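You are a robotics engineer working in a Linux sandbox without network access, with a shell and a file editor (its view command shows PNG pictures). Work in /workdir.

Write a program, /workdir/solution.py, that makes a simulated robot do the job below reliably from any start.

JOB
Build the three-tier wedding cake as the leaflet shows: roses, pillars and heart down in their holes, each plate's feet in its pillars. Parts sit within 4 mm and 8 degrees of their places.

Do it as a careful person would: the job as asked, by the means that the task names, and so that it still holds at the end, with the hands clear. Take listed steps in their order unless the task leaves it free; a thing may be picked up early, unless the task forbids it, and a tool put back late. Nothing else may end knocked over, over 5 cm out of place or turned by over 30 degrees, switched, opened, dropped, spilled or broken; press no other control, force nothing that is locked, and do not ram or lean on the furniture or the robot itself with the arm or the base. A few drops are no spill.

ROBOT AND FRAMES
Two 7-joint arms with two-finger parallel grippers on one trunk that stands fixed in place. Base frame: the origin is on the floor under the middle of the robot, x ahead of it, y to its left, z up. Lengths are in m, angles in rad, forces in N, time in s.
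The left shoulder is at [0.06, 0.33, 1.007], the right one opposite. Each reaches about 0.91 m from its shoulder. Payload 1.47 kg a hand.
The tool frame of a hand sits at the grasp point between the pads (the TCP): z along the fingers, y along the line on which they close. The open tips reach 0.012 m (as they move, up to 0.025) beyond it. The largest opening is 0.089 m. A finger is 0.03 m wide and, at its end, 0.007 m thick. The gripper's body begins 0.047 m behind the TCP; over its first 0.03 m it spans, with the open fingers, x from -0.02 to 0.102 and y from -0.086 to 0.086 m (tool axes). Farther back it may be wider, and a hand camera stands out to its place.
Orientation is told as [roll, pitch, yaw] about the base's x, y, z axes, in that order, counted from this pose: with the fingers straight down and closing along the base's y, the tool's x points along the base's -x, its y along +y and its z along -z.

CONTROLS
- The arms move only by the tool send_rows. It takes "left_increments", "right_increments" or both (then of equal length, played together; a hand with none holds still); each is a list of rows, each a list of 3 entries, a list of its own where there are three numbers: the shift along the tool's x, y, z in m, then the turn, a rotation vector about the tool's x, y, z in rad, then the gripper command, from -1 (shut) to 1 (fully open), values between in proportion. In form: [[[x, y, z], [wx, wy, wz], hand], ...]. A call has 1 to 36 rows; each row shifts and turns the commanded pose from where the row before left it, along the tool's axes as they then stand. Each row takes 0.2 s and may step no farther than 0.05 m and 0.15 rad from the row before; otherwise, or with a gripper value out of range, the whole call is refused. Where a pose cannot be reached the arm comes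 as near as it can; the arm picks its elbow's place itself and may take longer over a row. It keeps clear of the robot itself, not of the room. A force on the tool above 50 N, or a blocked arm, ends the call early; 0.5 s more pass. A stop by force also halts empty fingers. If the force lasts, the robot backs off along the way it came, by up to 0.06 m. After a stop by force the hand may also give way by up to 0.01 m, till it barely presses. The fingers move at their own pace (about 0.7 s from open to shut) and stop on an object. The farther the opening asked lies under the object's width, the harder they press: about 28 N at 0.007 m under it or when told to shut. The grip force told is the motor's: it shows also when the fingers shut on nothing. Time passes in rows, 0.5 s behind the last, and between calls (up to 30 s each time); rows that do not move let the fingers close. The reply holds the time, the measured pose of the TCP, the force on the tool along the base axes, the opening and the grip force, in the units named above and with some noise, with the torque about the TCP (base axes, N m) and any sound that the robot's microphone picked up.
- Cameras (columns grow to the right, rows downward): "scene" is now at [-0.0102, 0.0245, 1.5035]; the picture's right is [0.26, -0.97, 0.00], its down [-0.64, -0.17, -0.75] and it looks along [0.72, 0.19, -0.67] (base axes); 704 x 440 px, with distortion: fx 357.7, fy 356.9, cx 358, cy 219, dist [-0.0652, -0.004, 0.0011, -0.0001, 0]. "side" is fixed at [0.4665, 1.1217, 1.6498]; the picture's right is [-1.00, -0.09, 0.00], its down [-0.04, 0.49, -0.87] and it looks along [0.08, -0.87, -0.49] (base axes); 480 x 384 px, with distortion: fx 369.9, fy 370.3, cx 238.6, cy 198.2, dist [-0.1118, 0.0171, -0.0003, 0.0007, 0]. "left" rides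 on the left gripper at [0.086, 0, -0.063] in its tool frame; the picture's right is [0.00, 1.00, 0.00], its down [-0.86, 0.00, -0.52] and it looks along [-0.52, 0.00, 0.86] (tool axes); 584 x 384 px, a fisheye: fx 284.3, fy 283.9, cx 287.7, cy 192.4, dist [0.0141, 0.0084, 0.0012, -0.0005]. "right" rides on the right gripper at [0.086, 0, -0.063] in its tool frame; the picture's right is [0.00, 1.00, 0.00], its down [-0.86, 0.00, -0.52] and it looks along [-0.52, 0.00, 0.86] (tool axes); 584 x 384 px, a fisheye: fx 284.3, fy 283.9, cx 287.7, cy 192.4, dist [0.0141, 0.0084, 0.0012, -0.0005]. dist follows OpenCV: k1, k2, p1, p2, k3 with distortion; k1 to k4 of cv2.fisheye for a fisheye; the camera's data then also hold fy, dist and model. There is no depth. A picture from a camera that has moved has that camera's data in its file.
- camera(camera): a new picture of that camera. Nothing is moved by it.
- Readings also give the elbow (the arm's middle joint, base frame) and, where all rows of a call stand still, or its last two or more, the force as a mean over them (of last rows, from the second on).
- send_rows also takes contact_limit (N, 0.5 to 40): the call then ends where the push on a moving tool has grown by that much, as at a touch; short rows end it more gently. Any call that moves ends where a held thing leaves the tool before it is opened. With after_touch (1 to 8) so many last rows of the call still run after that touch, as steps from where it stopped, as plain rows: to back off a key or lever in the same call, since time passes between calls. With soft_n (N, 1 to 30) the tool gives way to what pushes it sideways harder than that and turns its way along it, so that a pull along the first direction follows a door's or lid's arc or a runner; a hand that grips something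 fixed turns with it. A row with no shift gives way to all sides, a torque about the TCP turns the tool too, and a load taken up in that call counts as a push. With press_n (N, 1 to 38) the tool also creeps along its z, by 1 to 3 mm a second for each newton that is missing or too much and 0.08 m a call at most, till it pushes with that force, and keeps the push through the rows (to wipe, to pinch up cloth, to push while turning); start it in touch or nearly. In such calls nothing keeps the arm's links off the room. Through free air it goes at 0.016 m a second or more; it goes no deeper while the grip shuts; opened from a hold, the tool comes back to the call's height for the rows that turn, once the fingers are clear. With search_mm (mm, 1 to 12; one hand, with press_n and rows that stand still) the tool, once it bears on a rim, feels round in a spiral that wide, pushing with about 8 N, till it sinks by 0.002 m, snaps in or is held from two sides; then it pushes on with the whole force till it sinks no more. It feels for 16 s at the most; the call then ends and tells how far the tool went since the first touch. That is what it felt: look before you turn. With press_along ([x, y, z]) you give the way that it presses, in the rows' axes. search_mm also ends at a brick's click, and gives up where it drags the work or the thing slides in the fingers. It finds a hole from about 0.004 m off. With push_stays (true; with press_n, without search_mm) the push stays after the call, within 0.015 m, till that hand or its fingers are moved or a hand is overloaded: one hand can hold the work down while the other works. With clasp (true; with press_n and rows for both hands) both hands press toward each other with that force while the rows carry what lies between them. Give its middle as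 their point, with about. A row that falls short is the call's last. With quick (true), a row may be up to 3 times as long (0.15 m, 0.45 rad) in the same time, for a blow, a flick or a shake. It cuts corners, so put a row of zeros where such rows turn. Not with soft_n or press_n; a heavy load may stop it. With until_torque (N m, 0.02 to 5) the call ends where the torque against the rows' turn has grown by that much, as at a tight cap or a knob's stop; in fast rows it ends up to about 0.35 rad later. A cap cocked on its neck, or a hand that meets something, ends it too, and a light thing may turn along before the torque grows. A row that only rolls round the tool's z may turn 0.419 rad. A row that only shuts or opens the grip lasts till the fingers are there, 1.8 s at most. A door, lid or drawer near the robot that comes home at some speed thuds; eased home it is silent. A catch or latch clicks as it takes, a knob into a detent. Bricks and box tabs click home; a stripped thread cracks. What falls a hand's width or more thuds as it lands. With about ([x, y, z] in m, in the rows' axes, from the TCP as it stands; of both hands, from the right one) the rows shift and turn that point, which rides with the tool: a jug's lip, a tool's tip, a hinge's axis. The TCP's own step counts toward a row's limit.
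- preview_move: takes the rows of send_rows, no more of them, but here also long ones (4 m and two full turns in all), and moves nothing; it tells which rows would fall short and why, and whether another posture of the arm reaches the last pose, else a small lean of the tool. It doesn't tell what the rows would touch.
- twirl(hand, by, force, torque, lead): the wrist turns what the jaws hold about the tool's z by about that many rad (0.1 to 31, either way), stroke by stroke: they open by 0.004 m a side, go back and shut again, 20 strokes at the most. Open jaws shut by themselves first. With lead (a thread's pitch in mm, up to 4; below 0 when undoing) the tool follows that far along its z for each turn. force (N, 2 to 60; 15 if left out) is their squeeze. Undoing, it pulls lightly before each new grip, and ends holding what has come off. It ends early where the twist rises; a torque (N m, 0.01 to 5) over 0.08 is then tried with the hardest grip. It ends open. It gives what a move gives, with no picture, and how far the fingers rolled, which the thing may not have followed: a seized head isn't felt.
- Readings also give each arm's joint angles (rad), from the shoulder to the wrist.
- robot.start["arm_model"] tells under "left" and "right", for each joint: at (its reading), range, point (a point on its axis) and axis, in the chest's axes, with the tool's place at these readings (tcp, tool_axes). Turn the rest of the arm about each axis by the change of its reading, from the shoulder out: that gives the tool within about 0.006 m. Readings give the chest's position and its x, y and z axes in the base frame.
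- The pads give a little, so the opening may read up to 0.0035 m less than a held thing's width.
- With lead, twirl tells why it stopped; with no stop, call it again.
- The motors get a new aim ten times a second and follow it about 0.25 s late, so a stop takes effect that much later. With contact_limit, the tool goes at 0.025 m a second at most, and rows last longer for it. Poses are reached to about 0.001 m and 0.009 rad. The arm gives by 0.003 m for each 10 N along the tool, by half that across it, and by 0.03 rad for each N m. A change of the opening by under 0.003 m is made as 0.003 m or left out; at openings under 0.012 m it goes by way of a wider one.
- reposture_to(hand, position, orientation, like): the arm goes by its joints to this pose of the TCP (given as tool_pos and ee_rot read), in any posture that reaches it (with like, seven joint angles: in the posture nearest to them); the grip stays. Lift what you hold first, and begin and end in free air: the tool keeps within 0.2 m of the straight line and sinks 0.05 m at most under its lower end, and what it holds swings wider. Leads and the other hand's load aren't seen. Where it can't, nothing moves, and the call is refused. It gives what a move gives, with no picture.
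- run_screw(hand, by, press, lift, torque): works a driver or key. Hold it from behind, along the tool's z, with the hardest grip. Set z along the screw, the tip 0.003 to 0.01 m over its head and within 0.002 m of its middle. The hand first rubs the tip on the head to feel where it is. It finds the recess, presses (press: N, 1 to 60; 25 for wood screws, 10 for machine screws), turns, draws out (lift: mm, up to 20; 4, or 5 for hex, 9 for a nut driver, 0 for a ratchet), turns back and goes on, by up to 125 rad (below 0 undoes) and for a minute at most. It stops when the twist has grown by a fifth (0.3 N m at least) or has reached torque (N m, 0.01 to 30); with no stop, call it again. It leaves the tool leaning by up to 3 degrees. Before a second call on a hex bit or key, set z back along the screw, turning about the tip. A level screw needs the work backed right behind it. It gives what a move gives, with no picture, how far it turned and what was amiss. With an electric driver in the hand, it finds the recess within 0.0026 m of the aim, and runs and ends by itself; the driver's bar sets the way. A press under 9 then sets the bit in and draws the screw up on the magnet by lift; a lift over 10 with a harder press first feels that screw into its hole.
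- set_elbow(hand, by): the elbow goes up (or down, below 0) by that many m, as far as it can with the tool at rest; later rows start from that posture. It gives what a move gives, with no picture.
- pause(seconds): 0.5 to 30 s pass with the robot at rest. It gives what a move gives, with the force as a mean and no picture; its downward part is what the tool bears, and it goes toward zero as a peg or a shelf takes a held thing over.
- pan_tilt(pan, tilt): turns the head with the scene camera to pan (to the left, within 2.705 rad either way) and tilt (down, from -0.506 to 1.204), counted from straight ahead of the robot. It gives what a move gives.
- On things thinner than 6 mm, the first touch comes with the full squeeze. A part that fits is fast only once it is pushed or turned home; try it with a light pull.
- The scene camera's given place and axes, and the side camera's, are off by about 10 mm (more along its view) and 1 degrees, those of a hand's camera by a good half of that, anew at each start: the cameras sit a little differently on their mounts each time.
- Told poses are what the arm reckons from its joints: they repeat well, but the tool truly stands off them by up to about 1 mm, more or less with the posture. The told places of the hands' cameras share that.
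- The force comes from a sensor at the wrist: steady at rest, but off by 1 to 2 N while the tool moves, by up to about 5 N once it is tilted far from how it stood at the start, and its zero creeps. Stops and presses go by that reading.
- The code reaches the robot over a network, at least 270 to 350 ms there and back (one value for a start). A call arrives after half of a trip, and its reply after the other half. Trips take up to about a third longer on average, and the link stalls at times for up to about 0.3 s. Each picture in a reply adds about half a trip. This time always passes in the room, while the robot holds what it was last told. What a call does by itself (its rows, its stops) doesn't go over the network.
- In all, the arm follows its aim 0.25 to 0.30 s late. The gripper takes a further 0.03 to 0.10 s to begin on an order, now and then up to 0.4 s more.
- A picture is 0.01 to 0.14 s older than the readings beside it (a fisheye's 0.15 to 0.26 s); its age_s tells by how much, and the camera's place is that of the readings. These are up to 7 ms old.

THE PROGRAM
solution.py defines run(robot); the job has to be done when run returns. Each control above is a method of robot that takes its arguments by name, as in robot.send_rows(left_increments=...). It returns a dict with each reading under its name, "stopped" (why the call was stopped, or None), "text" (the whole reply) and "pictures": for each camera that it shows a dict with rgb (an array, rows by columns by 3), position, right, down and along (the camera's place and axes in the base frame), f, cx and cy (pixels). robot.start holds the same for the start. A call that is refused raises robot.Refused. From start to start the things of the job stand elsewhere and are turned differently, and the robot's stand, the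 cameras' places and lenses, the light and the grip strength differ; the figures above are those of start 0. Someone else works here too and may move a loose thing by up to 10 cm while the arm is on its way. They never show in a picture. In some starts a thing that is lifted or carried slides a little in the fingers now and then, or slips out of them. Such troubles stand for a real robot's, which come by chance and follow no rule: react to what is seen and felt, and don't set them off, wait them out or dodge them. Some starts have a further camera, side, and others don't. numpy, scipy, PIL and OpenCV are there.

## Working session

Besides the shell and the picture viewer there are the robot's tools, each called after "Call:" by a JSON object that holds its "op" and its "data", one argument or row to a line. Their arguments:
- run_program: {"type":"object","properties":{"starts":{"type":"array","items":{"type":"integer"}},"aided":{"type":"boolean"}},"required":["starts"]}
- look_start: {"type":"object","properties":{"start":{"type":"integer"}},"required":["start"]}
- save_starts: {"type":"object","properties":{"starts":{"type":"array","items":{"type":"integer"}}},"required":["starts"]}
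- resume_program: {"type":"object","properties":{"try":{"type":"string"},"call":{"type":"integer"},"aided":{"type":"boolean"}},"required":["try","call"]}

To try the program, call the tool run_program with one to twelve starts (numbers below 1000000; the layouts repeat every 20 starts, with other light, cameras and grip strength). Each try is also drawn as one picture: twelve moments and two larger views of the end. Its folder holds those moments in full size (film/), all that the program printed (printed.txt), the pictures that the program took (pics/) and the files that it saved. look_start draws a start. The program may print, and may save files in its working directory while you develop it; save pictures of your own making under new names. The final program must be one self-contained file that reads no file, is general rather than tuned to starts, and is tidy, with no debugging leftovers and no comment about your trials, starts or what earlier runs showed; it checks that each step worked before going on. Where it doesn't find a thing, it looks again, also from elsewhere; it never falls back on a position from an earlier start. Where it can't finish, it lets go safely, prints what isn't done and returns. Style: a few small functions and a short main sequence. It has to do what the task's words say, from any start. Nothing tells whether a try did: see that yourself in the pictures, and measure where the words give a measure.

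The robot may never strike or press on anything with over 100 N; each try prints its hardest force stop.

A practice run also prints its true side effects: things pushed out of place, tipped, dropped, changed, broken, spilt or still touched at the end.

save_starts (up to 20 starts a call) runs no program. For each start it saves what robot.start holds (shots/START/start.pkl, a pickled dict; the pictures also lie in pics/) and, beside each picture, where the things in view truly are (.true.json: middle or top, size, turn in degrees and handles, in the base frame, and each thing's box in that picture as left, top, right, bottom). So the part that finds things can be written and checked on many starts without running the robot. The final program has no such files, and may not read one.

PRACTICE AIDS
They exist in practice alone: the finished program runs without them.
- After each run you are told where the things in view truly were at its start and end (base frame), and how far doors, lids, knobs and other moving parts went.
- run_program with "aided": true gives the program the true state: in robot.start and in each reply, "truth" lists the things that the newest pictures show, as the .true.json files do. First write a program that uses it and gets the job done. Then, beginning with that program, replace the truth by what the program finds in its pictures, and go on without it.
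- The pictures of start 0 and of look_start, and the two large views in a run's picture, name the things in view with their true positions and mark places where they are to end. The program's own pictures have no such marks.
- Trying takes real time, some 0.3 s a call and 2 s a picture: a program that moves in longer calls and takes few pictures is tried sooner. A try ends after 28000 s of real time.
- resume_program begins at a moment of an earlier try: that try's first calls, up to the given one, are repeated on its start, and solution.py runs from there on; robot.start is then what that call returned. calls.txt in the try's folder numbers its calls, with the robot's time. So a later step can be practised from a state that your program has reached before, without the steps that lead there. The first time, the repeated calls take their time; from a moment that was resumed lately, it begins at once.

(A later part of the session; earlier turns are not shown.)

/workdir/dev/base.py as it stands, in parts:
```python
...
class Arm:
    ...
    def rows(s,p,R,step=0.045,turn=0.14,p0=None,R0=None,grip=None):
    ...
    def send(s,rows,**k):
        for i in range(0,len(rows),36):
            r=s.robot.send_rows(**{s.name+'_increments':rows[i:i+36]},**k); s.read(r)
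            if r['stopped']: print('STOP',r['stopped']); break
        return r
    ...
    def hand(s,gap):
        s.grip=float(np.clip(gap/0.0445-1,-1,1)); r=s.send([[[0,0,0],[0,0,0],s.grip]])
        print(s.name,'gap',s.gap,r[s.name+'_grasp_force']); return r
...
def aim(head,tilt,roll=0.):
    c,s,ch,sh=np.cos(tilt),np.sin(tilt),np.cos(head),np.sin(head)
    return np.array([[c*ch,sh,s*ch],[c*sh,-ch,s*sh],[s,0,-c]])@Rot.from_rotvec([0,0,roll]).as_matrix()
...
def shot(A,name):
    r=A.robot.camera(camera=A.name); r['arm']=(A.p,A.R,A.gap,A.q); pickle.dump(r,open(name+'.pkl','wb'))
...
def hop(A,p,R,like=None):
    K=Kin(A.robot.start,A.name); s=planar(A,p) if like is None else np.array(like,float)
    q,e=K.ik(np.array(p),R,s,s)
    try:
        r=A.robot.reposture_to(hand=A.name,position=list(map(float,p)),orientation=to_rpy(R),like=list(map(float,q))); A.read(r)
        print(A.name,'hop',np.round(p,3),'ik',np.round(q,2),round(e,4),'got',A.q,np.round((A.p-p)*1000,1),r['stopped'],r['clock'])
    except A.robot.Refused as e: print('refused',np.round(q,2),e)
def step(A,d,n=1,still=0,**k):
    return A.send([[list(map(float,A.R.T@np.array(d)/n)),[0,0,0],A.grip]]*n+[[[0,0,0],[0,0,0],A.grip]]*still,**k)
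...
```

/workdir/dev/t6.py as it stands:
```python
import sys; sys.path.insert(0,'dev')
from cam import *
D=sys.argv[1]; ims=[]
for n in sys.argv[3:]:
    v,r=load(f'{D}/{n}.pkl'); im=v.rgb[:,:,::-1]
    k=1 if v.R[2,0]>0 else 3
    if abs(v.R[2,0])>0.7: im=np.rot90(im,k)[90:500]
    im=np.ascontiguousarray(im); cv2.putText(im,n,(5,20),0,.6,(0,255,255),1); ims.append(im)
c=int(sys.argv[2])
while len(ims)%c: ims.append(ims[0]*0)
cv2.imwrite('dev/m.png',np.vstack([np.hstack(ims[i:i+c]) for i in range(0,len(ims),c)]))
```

View /workdir/dev/m.png

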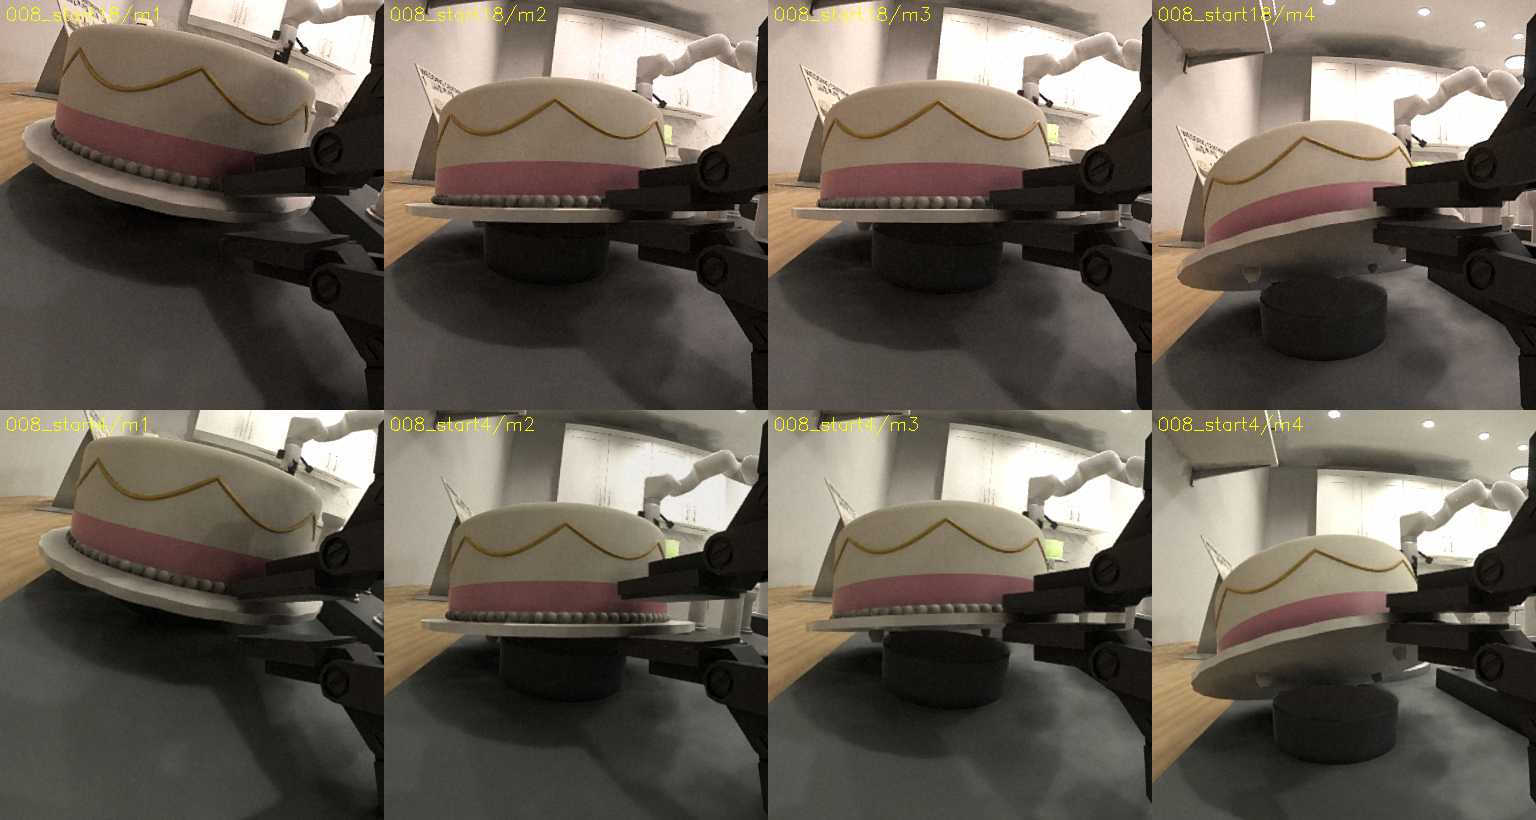

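```bash
cd /workdir; cat dev/base.py > solution.py; cat >> solution.py <<'E'
def run(robot):
    R=Arm(robot,'right'); L=Arm(robot,'left'); d=np.radians
    variant=robot.start['head pan, tilt'][0]>0.03
    def rest(A,t=''):
        r=A.r; print('   ',t,A.p,'F',A.f,'M',r[A.name+'_moment'],'gap',A.gap,r[A.name+'_grasp_force'],r['clock'])
    def go(A,p,T,st=0.004,turn=0.04): A.send(A.rows(p,T,st,turn))
    for A,c,rad,hd,roll,n in ((L,[0.822,0.3],0.086,-65,-90,'m'),):
        h=np.array([np.cos(d(hd)),np.sin(d(hd)),0]); E=np.r_[c,0.763]-h*rad
        def pose(al,depth,below,lift=0,tip=0.0245):
            T=aim(d(hd),d(90-al),d(roll)); up=T[:,1]*np.sign(T[2,1])
            return E+[0,0,lift]-T[:,2]*(tip-depth)+up*below,T
        if variant:
            A.hand(0.074)
            p,T=pose(24,-0.03,0.033,tip=0.019); hop(A,p+[0,0,0.1],T,[-0.3,1,0,1.3,1.4,1.1,-0.6]); A.go(p+[0,0,-0.005],T,step=0.02)
            p,T=pose(24,0.010,0.033,tip=0.019); A.go(p,T,step=0.005); rest(A); shot(A,n+'1')
            A.hand(0); rest(A,'shut'); shot(A,n+'2')
            step(A,[0,0,0.03],6); rest(A); shot(A,n+'3')
        else:
            A.hand(0.014)
            p,T=pose(27,-0.01,0.005); hop(A,p+[0,0,0.1],T,[-0.3,1,0,1.3,1.4,1.1,-0.6]); A.go(p,T,step=0.02)
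            p,T=pose(27,0.010,0.005); A.go(p,T,step=0.004); rest(A); shot(A,n+'0')
            A.hand(0)
            for al,lift in ((20,0.007),(14,0.015)):
                go(A,*pose(al,0.012,0.002,lift)); rest(A,al)
            shot(A,n+'1'); A.hand(0.009); rest(A,'open'); shot(A,n+'2')
            for k in range(5):
                p,T=pose(14,0.012,0.0045,0.015); go(A,p+h*0.005*(k+1)-[0,0,0.0005*k],T,0.002); rest(A,k); shot(A,n+str(3+k))
            A.hand(0); rest(A,'shut')
            p,T=pose(0,0.012,0.002,0.05); go(A,p+h*0.025,T); rest(A,0)
        step(A,[0,0,0.06],3); rest(A); shot(A,n+'8')
        step(A,[0,-0.1,0],4); step(A,[0,0.1,0],4); rest(A); shot(A,n+'9')
E
```

```text
(no output)
```

Call:
{"op": "run_program", "data": {
  "starts": [18,4]
}}

```text
start 18: the program ran to its end; ended at 39 s after 28 calls; force stops 0; side effects: tier middle is still touched; picture: runs/009_start18/film.png
truly, at the start (base frame, m): bottom cake tier middle [0.777, 0.035, 0.779], turned -90.0 degrees; pink sugar rose middle [0.627, -0.37, 0.762], turned -90.0 degrees; pink sugar rose middle [0.627, -0.31, 0.762], turned -90.0 degrees; pink sugar rose middle [0.627, -0.25, 0.762], turned -90.0 degrees; pink sugar rose middle [0.627, -0.19, 0.762], turned -90.0 degrees; large red sugar rose middle [0.627, -0.13, 0.765], turned -90.0 degrees; long pillar middle [0.682, 0.21, 0.783], turned -90.0 degrees; long pillar middle [0.682, 0.272, 0.783], turned -90.0 degrees; long pillar middle [0.682, 0.334, 0.783], turned -90.0 degrees; long pillar middle [0.682, 0.396, 0.783], turned -90.0 degrees; middle cake tier middle [0.822, 0.3, 0.79], turned -90.0 degrees; small yellow sugar rose middle [0.697, -0.37, 0.76], turned -90.0 degrees; small yellow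 sugar rose middle [0.697, -0.31, 0.76], turned -90.0 degrees; small yellow sugar rose middle [0.697, -0.25, 0.76], turned -90.0 degrees; small yellow sugar rose middle [0.697, -0.19, 0.76], turned -90.0 degrees; short pillar middle [0.617, 0.21, 0.773], turned -90.0 degrees
truly, at the end (base frame, m): bottom cake tier middle [0.777, 0.035, 0.779], turned -90.0 degrees; pink sugar rose middle [0.627, -0.37, 0.762], turned -90.0 degrees; pink sugar rose middle [0.627, -0.31, 0.762], turned -90.0 degrees; pink sugar rose middle [0.627, -0.25, 0.762], turned -90.0 degrees; pink sugar rose middle [0.627, -0.19, 0.762], turned -90.0 degrees; large red sugar rose middle [0.627, -0.13, 0.765], turned -90.0 degrees; long pillar middle [0.682, 0.21, 0.783], turned -90.0 degrees; long pillar middle [0.682, 0.272, 0.783], turned -90.0 degrees; long pillar middle [0.682, 0.334, 0.783], turned -90.0 degrees; long pillar middle [0.682, 0.396, 0.783], turned -90.0 degrees; middle cake tier middle [0.83, 0.277, 0.892], turned -92.0 degrees; small yellow sugar rose middle [0.697, -0.37, 0.76], turned -90.0 degrees; small yellow sugar rose middle [0.697, -0.31, 0.76], turned -90.0 degrees; small yellow sugar rose middle [0.697, -0.25, 0.76], turned -90.0 degrees; small yellow sugar rose middle [0.697, -0.19, 0.76], turned -90.0 degrees; short pillar middle [0.617, 0.21, 0.773], turned -90.0 degrees
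left gap 0.0136 0.1
left hop [0.774 0.404 0.883] ik [-0.35  0.99 -0.07  1.09  1.23  1.34 -0.46] 0.0 got [-0.36   0.991 -0.054  1.091  1.218  1.333 -0.456] [-0.   0.4 -0.1] None 5.4
left go [0.7736 0.4037 0.7831] err mm [0.4 0.5 0.5] rot [ 0.0059  0.0005 -0.0037] q [-0.37   1.185 -0.026  1.005  1.222  1.272 -0.557] f [-0.3 -0.5 -0.2] t 7.3
left go [0.7812 0.3876 0.774 ] err mm [-0.5  0.1 -0.4] rot [-0.0026  0.0021  0.0073] q [-0.349  1.206 -0.01   1.002  1.237  1.237 -0.555] f [-0.2  0.3 -0.1] t 9.7
     [0.7807 0.3877 0.7736] F [-0.2  0.3 -0.1] M [-0.02, -0.13, -0.01] gap 0.0136 0.1 9.7
left gap 0.0082 27.7
    20 [0.7807 0.3883 0.7759] F [-1.   0.   1.6] M [-0.14, -0.15, -0.04] gap 0.0065 28.2 13.2
    14 [0.7804 0.3881 0.7825] F [ 0.2 -0.3 -0.1] M [-0.18, -0.22, 0.04] gap 0.0048 26.7 14.7
left gap 0.0082 0.0
    open [0.7804 0.388  0.7826] F [-0.1 -0.8 -0.4] M [0.03, -0.13, 0.04] gap 0.0082 0.0 17.1
    0 [0.783  0.3834 0.7849] F [-0.4 -0.1 -1.1] M [-0.04, -0.15, 0.03] gap 0.0082 0.8 19.4
    1 [0.7848 0.3796 0.7853] F [-0.3 -0.2 -0.9] M [-0.03, -0.15, 0.02] gap 0.0082 0.4 21.6
    2 [0.7878 0.3736 0.7844] F [-0.1 -0.1 -0.8] M [-0.03, -0.15, 0.0] gap 0.0082 0.2 23.7
    3 [0.7894 0.3693 0.7838] F [ 0.  -0.2 -0.9] M [-0.07, -0.15, -0.02] gap 0.0082 0.4 25.8
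    4 [0.7915 0.3657 0.7836] F [ 0.  -0.4 -0.5] M [-0.02, -0.13, -0.02] gap 0.0082 0.1 28.0
left gap 0.0048 26.4
    shut [0.7918 0.3658 0.7853] F [-0.6 -0.2  2.1] M [-0.36, -0.27, -0.05] gap 0.0048 26.4 30.0
    0 [0.7906 0.3668 0.813 ] F [ 0.2 -0.4 -3.2] M [0.21, -0.05, -0.04] gap 0.0041 26.2 32.6
     [0.7909 0.3667 0.8725] F [-0.1 -0.5 -2.9] M [0.25, -0.04, 0.01] gap 0.0044 26.0 34.4
     [0.7906 0.3663 0.8722] F [ 0.2 -0.9 -3.1] M [0.24, -0.04, -0.01] gap 0.0044 26.3 38.6

start 4: the program ran to its end; ended at 22 s after 14 calls; force stops 0; side effects: none; picture: runs/009_start4/film.png
truly, at the start (base frame, m): bottom cake tier middle [0.777, 0.035, 0.779], turned -90.0 degrees; pink sugar rose middle [0.627, -0.37, 0.762], turned -90.0 degrees; pink sugar rose middle [0.627, -0.31, 0.762], turned -90.0 degrees; pink sugar rose middle [0.627, -0.25, 0.762], turned -90.0 degrees; pink sugar rose middle [0.627, -0.19, 0.762], turned -90.0 degrees; large red sugar rose middle [0.627, -0.13, 0.765], turned -90.0 degrees; long pillar middle [0.682, 0.21, 0.783], turned -90.0 degrees; long pillar middle [0.682, 0.272, 0.783], turned -90.0 degrees; long pillar middle [0.682, 0.334, 0.783], turned -90.0 degrees; long pillar middle [0.682, 0.396, 0.783], turned -90.0 degrees; middle cake tier middle [0.822, 0.3, 0.79], turned -90.0 degrees; small yellow sugar rose middle [0.697, -0.37, 0.76], turned -90.0 degrees; small yellow sugar rose middle [0.697, -0.31, 0.76], turned -90.0 degrees; small yellow sugar rose middle [0.697, -0.25, 0.76], turned -90.0 degrees; small yellow sugar rose middle [0.697, -0.19, 0.76], turned -90.0 degrees; short pillar middle [0.617, 0.21, 0.773], turned -90.0 degrees
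truly, at the end (base frame, m): bottom cake tier middle [0.777, 0.033, 0.779], turned -90.0 degrees; pink sugar rose middle [0.627, -0.37, 0.762], turned -90.0 degrees; pink sugar rose middle [0.627, -0.31, 0.762], turned -90.0 degrees; pink sugar rose middle [0.627, -0.25, 0.762], turned -90.0 degrees; pink sugar rose middle [0.627, -0.19, 0.762], turned -90.0 degrees; large red sugar rose middle [0.627, -0.13, 0.765], turned -90.0 degrees; long pillar middle [0.682, 0.21, 0.783], turned -90.0 degrees; long pillar middle [0.682, 0.272, 0.783], turned -90.0 degrees; long pillar middle [0.682, 0.334, 0.783], turned -90.0 degrees; long pillar middle [0.682, 0.396, 0.783], turned -90.0 degrees; middle cake tier middle [0.798, 0.23, 0.784], turned -87.0 degrees; small yellow sugar rose middle [0.697, -0.37, 0.76], turned -90.0 degrees; small yellow sugar rose middle [0.697, -0.31, 0.76], turned -90.0 degrees; small yellow sugar rose middle [0.697, -0.25, 0.76], turned -90.0 degrees; small yellow sugar rose middle [0.697, -0.19, 0.76], turned -90.0 degrees; short pillar middle [0.617, 0.21, 0.773], turned -90.0 degrees
left gap 0.074 0.1
left hop [0.772 0.406 0.913] ik [-0.38  0.96 -0.05  1.09  1.25  1.38 -0.44] 0.0 got [-0.384  0.963 -0.04   1.082  1.236  1.375 -0.429] [0.7 0.3 0.4] None 4.8
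left go [0.7724 0.4063 0.8081] err mm [-0.1  0.3  0.1] rot [ 0.0073 -0.0065 -0.0017] q [-0.393  1.147 -0.01   1.035  1.246  1.307 -0.569] f [ 0.2 -0.6  0. ] t 7.0
left go [0.7879 0.3732 0.7968] err mm [-0.5  0.1 -0.8] rot [-0.0011 -0.0049 -0.0017] q [-0.347  1.19   0.014  0.997  1.262  1.257 -0.553] f [ 0.3 -0.6  0.1] t 9.5
     [0.7874 0.3733 0.796 ] F [ 0.3 -0.6  0.1] M [0.05, 0.02, 0.01] gap 0.074 0.0 9.5
left gap 0.0668 27.8
    shut [0.7886 0.3736 0.7995] F [ 0.8 -0.5  4.3] M [-0.03, -0.11, 0.04] gap 0.0668 27.8 11.8
     [0.7879 0.3735 0.8261] F [ 0.8 -0.8 -1.9] M [0.08, 0.04, 0.02] gap 0.0609 27.6 14.5
     [0.7877 0.3728 0.8841] F [ 0.4 -0.9 -3.2] M [0.21, 0.11, 0.0] gap 0.0609 27.6 16.5
STOP stopped in row 4 (left hand): the held thing left the tool; the commanded pose is now the measured one
     [0.7876 0.3724 0.8861] F [ 0.4 -0.8  0.1] M [0.05, 0.02, 0.02] gap 0.0 22.7 20.9
```

```bash
cd /workdir; rm -f dev/m.png; python3 dev/t6.py runs 4 009_start18/m{1,2,3,4,5,6,7,9} 009_start4/m{1,2,3,9}
```

```text
(no output)
```

View /workdir/dev/m.png

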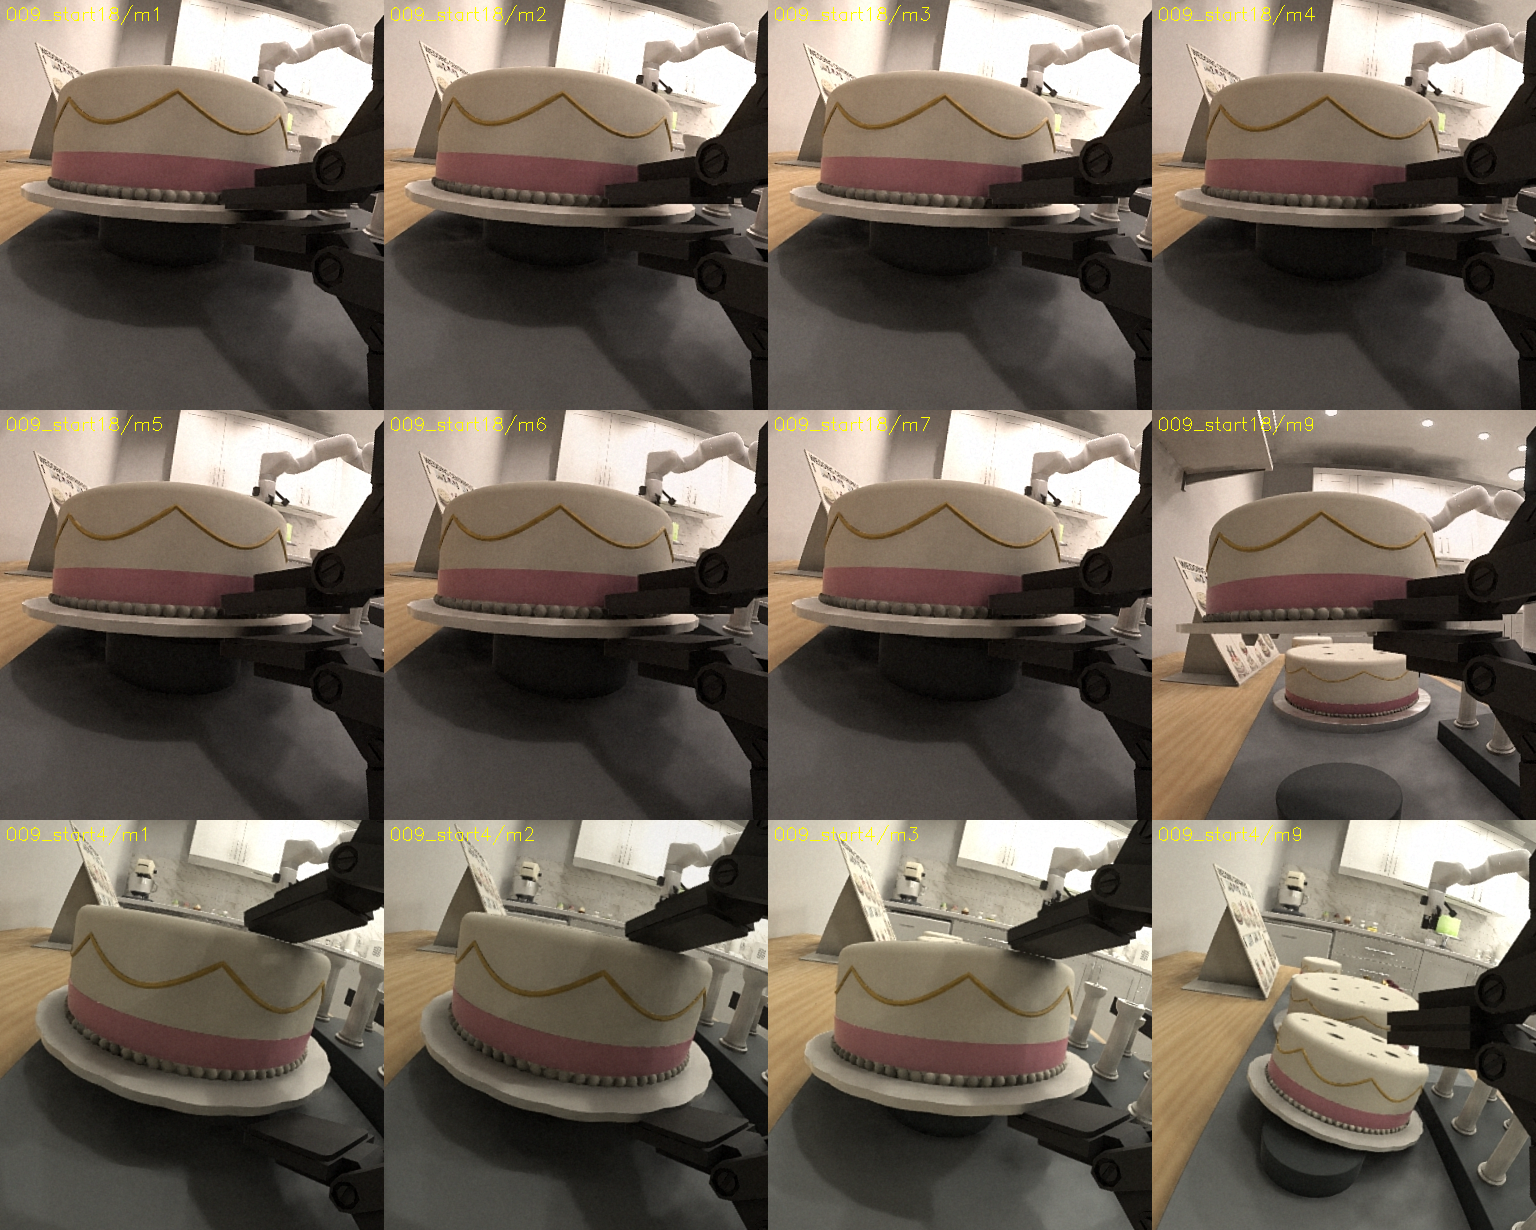

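```bash
cd /workdir; ls; ls dev runs; cat dev/base.py; cat dev/cam.py
```

```text
dev
pics
runs
shots
solution.py
start0
dev:
base.py
cam.py
fix18l.npy
fix18r.npy
m.png
m2.png
mont.py
show.py
t1.py
t2.py
t3.py
t4.py
t5.py
t6.py

runs:
002_start1
003_start18
004_start18
005_start18
006_start18
007_start18
008_start18
008_start4
009_start18
009_start4
import numpy as np, cv2, pickle
from scipy.spatial.transform import Rotation as Rot
DOWN=np.diag([-1.,1.,-1.])
def rpy(r=0,p=0,y=0): return Rot.from_euler('xyz',[r,p,y]).as_matrix()@DOWN
class Arm:
    def __init__(s,robot,name):
        s.robot=robot; s.name=name; s.read(robot.start); s.grip=min(1,s.gap/0.0445-1)
    def read(s,r):
        s.r=r; n=s.name
        s.p=np.array(r[n+'_tool_pos']); s.R=rpy(*r[n+'_ee_rot']); s.gap=r[n+'_finger_gap']; s.f=np.array(r[n+'_force']); s.q=np.array(r[n+'_joint angles'])
    def rows(s,p,R,step=0.045,turn=0.14,p0=None,R0=None,grip=None):
        p0=s.p if p0 is None else p0; R0=s.R if R0 is None else R0
        g=s.grip if grip is None else grip
        w=Rot.from_matrix(R0.T@R).as_rotvec(); d=np.array(p)-p0
        n=int(max(1,np.ceil(np.linalg.norm(d)/step),np.ceil(np.linalg.norm(w)/turn)))
        out=[]
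        for i in range(n):
            Ri=R0@Rot.from_rotvec(w*i/n).as_matrix()
            out.append([list(map(float,Ri.T@d/n)),list(map(float,w/n)),float(g)])
        return out
    def send(s,rows,**k):
        for i in range(0,len(rows),36):
            r=s.robot.send_rows(**{s.name+'_increments':rows[i:i+36]},**k); s.read(r)
            if r['stopped']: print('STOP',r['stopped']); break
        return r
    def go(s,p,R=None,step=0.045,turn=0.14,**k):
        R=s.R if R is None else R
        r=s.send(s.rows(p,R,step,turn),**k)
        print(s.name,'go',np.round(p,4),'err mm',np.round((s.p-p)*1000,1),'rot',np.round(Rot.from_matrix(s.R@R.T).as_rotvec(),4),'q',s.q,'f',s.f,'t',r['clock'])
        return r
    def hand(s,gap):
        s.grip=float(np.clip(gap/0.0445-1,-1,1)); r=s.send([[[0,0,0],[0,0,0],s.grip]])
        print(s.name,'gap',s.gap,r[s.name+'_grasp_force']); return r
def snap(robot,cam,name):
    r=robot.camera(camera=cam)
    pickle.dump(r,open(name+'.pkl','wb'))
    return r
def aim(head,tilt,roll=0.):
    c,s,ch,sh=np.cos(tilt),np.sin(tilt),np.cos(head),np.sin(head)
    return np.array([[c*ch,sh,s*ch],[c*sh,-ch,s*sh],[s,0,-c]])@Rot.from_rotvec([0,0,roll]).as_matrix()
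def rod(a,t):
    K=np.array([[0,-a[2],a[1]],[a[2],0,-a[0]],[-a[1],a[0],0]])
    return np.eye(3)+np.sin(t)*K+(1-np.cos(t))*K@K
class Kin:
    def __init__(s,start,name):
        m=start['arm_model'][name]; C=np.array(start['chest axes']).T; o=np.array(start['chest position'])
        s.at=np.array(m['at']); s.lim=np.array(m['range']); s.pt=np.array(m['point'])@C.T+o
        s.ax=np.array(m['axis'])@C.T; s.ax/=np.linalg.norm(s.ax,axis=1)[:,None]
        s.tcp=C@m['tcp']+o; s.R=Rot.from_matrix(C@np.array(m['tool_axes']).T).as_matrix()
    def fk(s,q):
        R=np.eye(3); t=np.zeros(3); P=[];A=[]
        for i in range(7):
            P.append(R@s.pt[i]+t); A.append(R@s.ax[i])
            Ri=rod(s.ax[i],q[i]-s.at[i]); t=t+R@(s.pt[i]-Ri@s.pt[i]); R=R@Ri
        return R@s.tcp+t,R@s.R,np.array(P),np.array(A)
    def ik(s,p,R,q0,pref=None,it=100):
        q=np.array(q0,float)
        for k in range(it):
            pp,RR,P,A=s.fk(q)
            e=np.r_[p-pp,0.3*Rot.from_matrix(R@RR.T).as_rotvec()]
            J=np.vstack([np.cross(A,pp-P).T,0.3*A.T])
            Ji=J.T@np.linalg.inv(J@J.T+1e-4*np.eye(6))
            d=Ji@e
            if pref is not None and k<it*0.6: d+=(np.eye(7)-Ji@J)@(pref-q)*0.2
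            elif np.linalg.norm(e)<1e-5: break
            d*=min(1,0.3/max(1e-9,np.abs(d).max()))
            q=np.clip(q+d,s.lim[:,0]+.03,s.lim[:,1]-.03)
        return q,np.linalg.norm(e)
def to_rpy(R): return [float(v) for v in Rot.from_matrix(R@DOWN).as_euler('xyz')]
NAT=np.array([0,0.3,0,2.0,0,0.,0])
def repo(A,p,R,like=None):
    K=Kin(A.robot.start,A.name); best=None
    seeds=[like] if like is not None else [NAT+[0,0,0,0,a,b,c] for a,b,c in ((0,0.3,0),(1.5,1,2.5),(-1.5,1,-2.5),(0,0.3,2.8),(0,0.3,-2.8),(1.5,1,-1.5),(-1.5,1,1.5),(1.5,1,1.5),(-1.5,1,-1.5),(2.9,1,0),(-2.9,1,0))]
    for s in seeds:
        q,e=K.ik(np.array(p),R,s,np.array(s))
        c=e*1e3+abs(q[2])*.5+np.sum(np.maximum(0,np.abs(q[[0,2,4,6]])-2.6))*5
        if best is None or c<best[0]: best=(c,q,e)
    try:
        r=A.robot.reposture_to(hand=A.name,position=list(map(float,p)),orientation=to_rpy(R),like=list(map(float,best[1]))); A.read(r)
        print(A.name,'repo',np.round(p,3),'ik',np.round(best[1],2),round(best[2],4),'got',A.q,np.round((A.p-p)*1000,1),r['stopped'],r['clock'])
    except A.robot.Refused as e: print('refused',e)
def shot(A,name):
    r=A.robot.camera(camera=A.name); r['arm']=(A.p,A.R,A.gap,A.q); pickle.dump(r,open(name+'.pkl','wb'))
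def planar(A,p):
    s=np.array([0.06,0.33 if A.name=='left' else -0.33]); h=np.arctan2(*(np.array(p[:2])-s)[::-1])
    return np.array([-h if A.name=='left' else h,0.6,0,2.0,0,-0.3,0])
def hop(A,p,R,like=None):
    K=Kin(A.robot.start,A.name); s=planar(A,p) if like is None else np.array(like,float)
    q,e=K.ik(np.array(p),R,s,s)
    try:
        r=A.robot.reposture_to(hand=A.name,position=list(map(float,p)),orientation=to_rpy(R),like=list(map(float,q))); A.read(r)
        print(A.name,'hop',np.round(p,3),'ik',np.round(q,2),round(e,4),'got',A.q,np.round((A.p-p)*1000,1),r['stopped'],r['clock'])
    except A.robot.Refused as e: print('refused',np.round(q,2),e)
def step(A,d,n=1,still=0,**k):
    return A.send([[list(map(float,A.R.T@np.array(d)/n)),[0,0,0],A.grip]]*n+[[[0,0,0],[0,0,0],A.grip]]*still,**k)
def settle(A,p,tol=0.0003):
    for k in range(6):
        e=np.array(p)-A.p
        if np.linalg.norm(e[:2])<tol: break
        step(A,e*0.7)
    print('  settle',k,np.round((A.p-p)*1000,1))
import numpy as np, cv2, pickle
from scipy.spatial.transform import Rotation as Rot
class View:
    def __init__(s,pic,fix=None):
        s.pic=pic; s.rgb=pic['rgb']; s.o=np.array(pic['position'],float)
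        s.R=Rot.from_matrix(np.c_[pic['right'],pic['down'],pic['along']]).as_matrix()
        if fix is not None:
            s.o=s.o+s.R@fix[:3]; s.R=s.R@Rot.from_rotvec(fix[3:]).as_matrix()
        s.K=np.array([[pic['f'],0,pic['cx']],[0,pic['fy'],pic['cy']],[0,0,1.]]); s.d=np.array(pic['dist'],float); s.fish=pic['model']=='fisheye'
    def px(s,P):
        P=np.asarray(P,float); c=(P.reshape(-1,3)-s.o)@s.R
        if s.fish:
            r=np.hypot(c[:,0],c[:,1])+1e-12; t=np.arctan2(r,c[:,2]); k=s.d
            u=c[:,:2]*(t*(1+k[0]*t**2+k[1]*t**4+k[2]*t**6+k[3]*t**8)/r)[:,None]*np.diag(s.K)[:2]+s.K[:2,2]
        else: u=cv2.projectPoints(c,np.zeros(3),np.zeros(3),s.K,s.d)[0][:,0]
        return u.reshape(P.shape[:-1]+(2,))
    def ray(s,u):
        u=np.asarray(u,float); f=cv2.fisheye.undistortPoints if s.fish else cv2.undistortPoints
        n=f(u.reshape(-1,1,2),s.K,s.d)[:,0]; d=np.c_[n,np.ones(len(n))]@s.R.T
        return (d/np.linalg.norm(d,axis=1)[:,None]).reshape(u.shape[:-1]+(3,))
    def hit(s,u,z):
        d=s.ray(u); return s.o+d*((z-s.o[2])/d[...,2])[...,None]
    def plane(s,o,ex,ey,w,h,res):
        g=np.mgrid[0:h,0:w]; P=np.array(o)+(g[1]-(w-1)/2)[...,None]*res*np.array(ex)+(g[0]-(h-1)/2)[...,None]*res*np.array(ey)
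        u=s.px(P).astype(np.float32); return cv2.remap(s.rgb,u[...,0],u[...,1],cv2.INTER_CUBIC)
def load(f,fix=None):
    r=pickle.load(open(f,'rb')); return View(list(r['pictures'].values())[0],fix),r
def grid(im,res,step=0.01,lab=2):
    im=np.ascontiguousarray(im[:,:,::-1]); h,w=im.shape[:2]; ov=im.copy()
    for k in range(-60,61):
        x=int(round((w-1)/2+k*step/res)); y=int(round((h-1)/2+k*step/res)); c=(0,0,255) if k==0 else (0,200,0)
        cv2.line(ov,(x,0),(x,h),c,1); cv2.line(ov,(0,y),(w,y),c,1)
    im=cv2.addWeighted(im,.7,ov,.3,0)
    for k in range(-60,61,lab):
        x=int(round((w-1)/2+k*step/res)); y=int(round((h-1)/2+k*step/res))
        cv2.putText(im,str(round(k*step*1000)),(x-8,10),0,.35,(255,0,0),1); cv2.putText(im,str(round(-k*step*1000)),(0,y+4),0,.35,(255,0,0),1)
    return im
```

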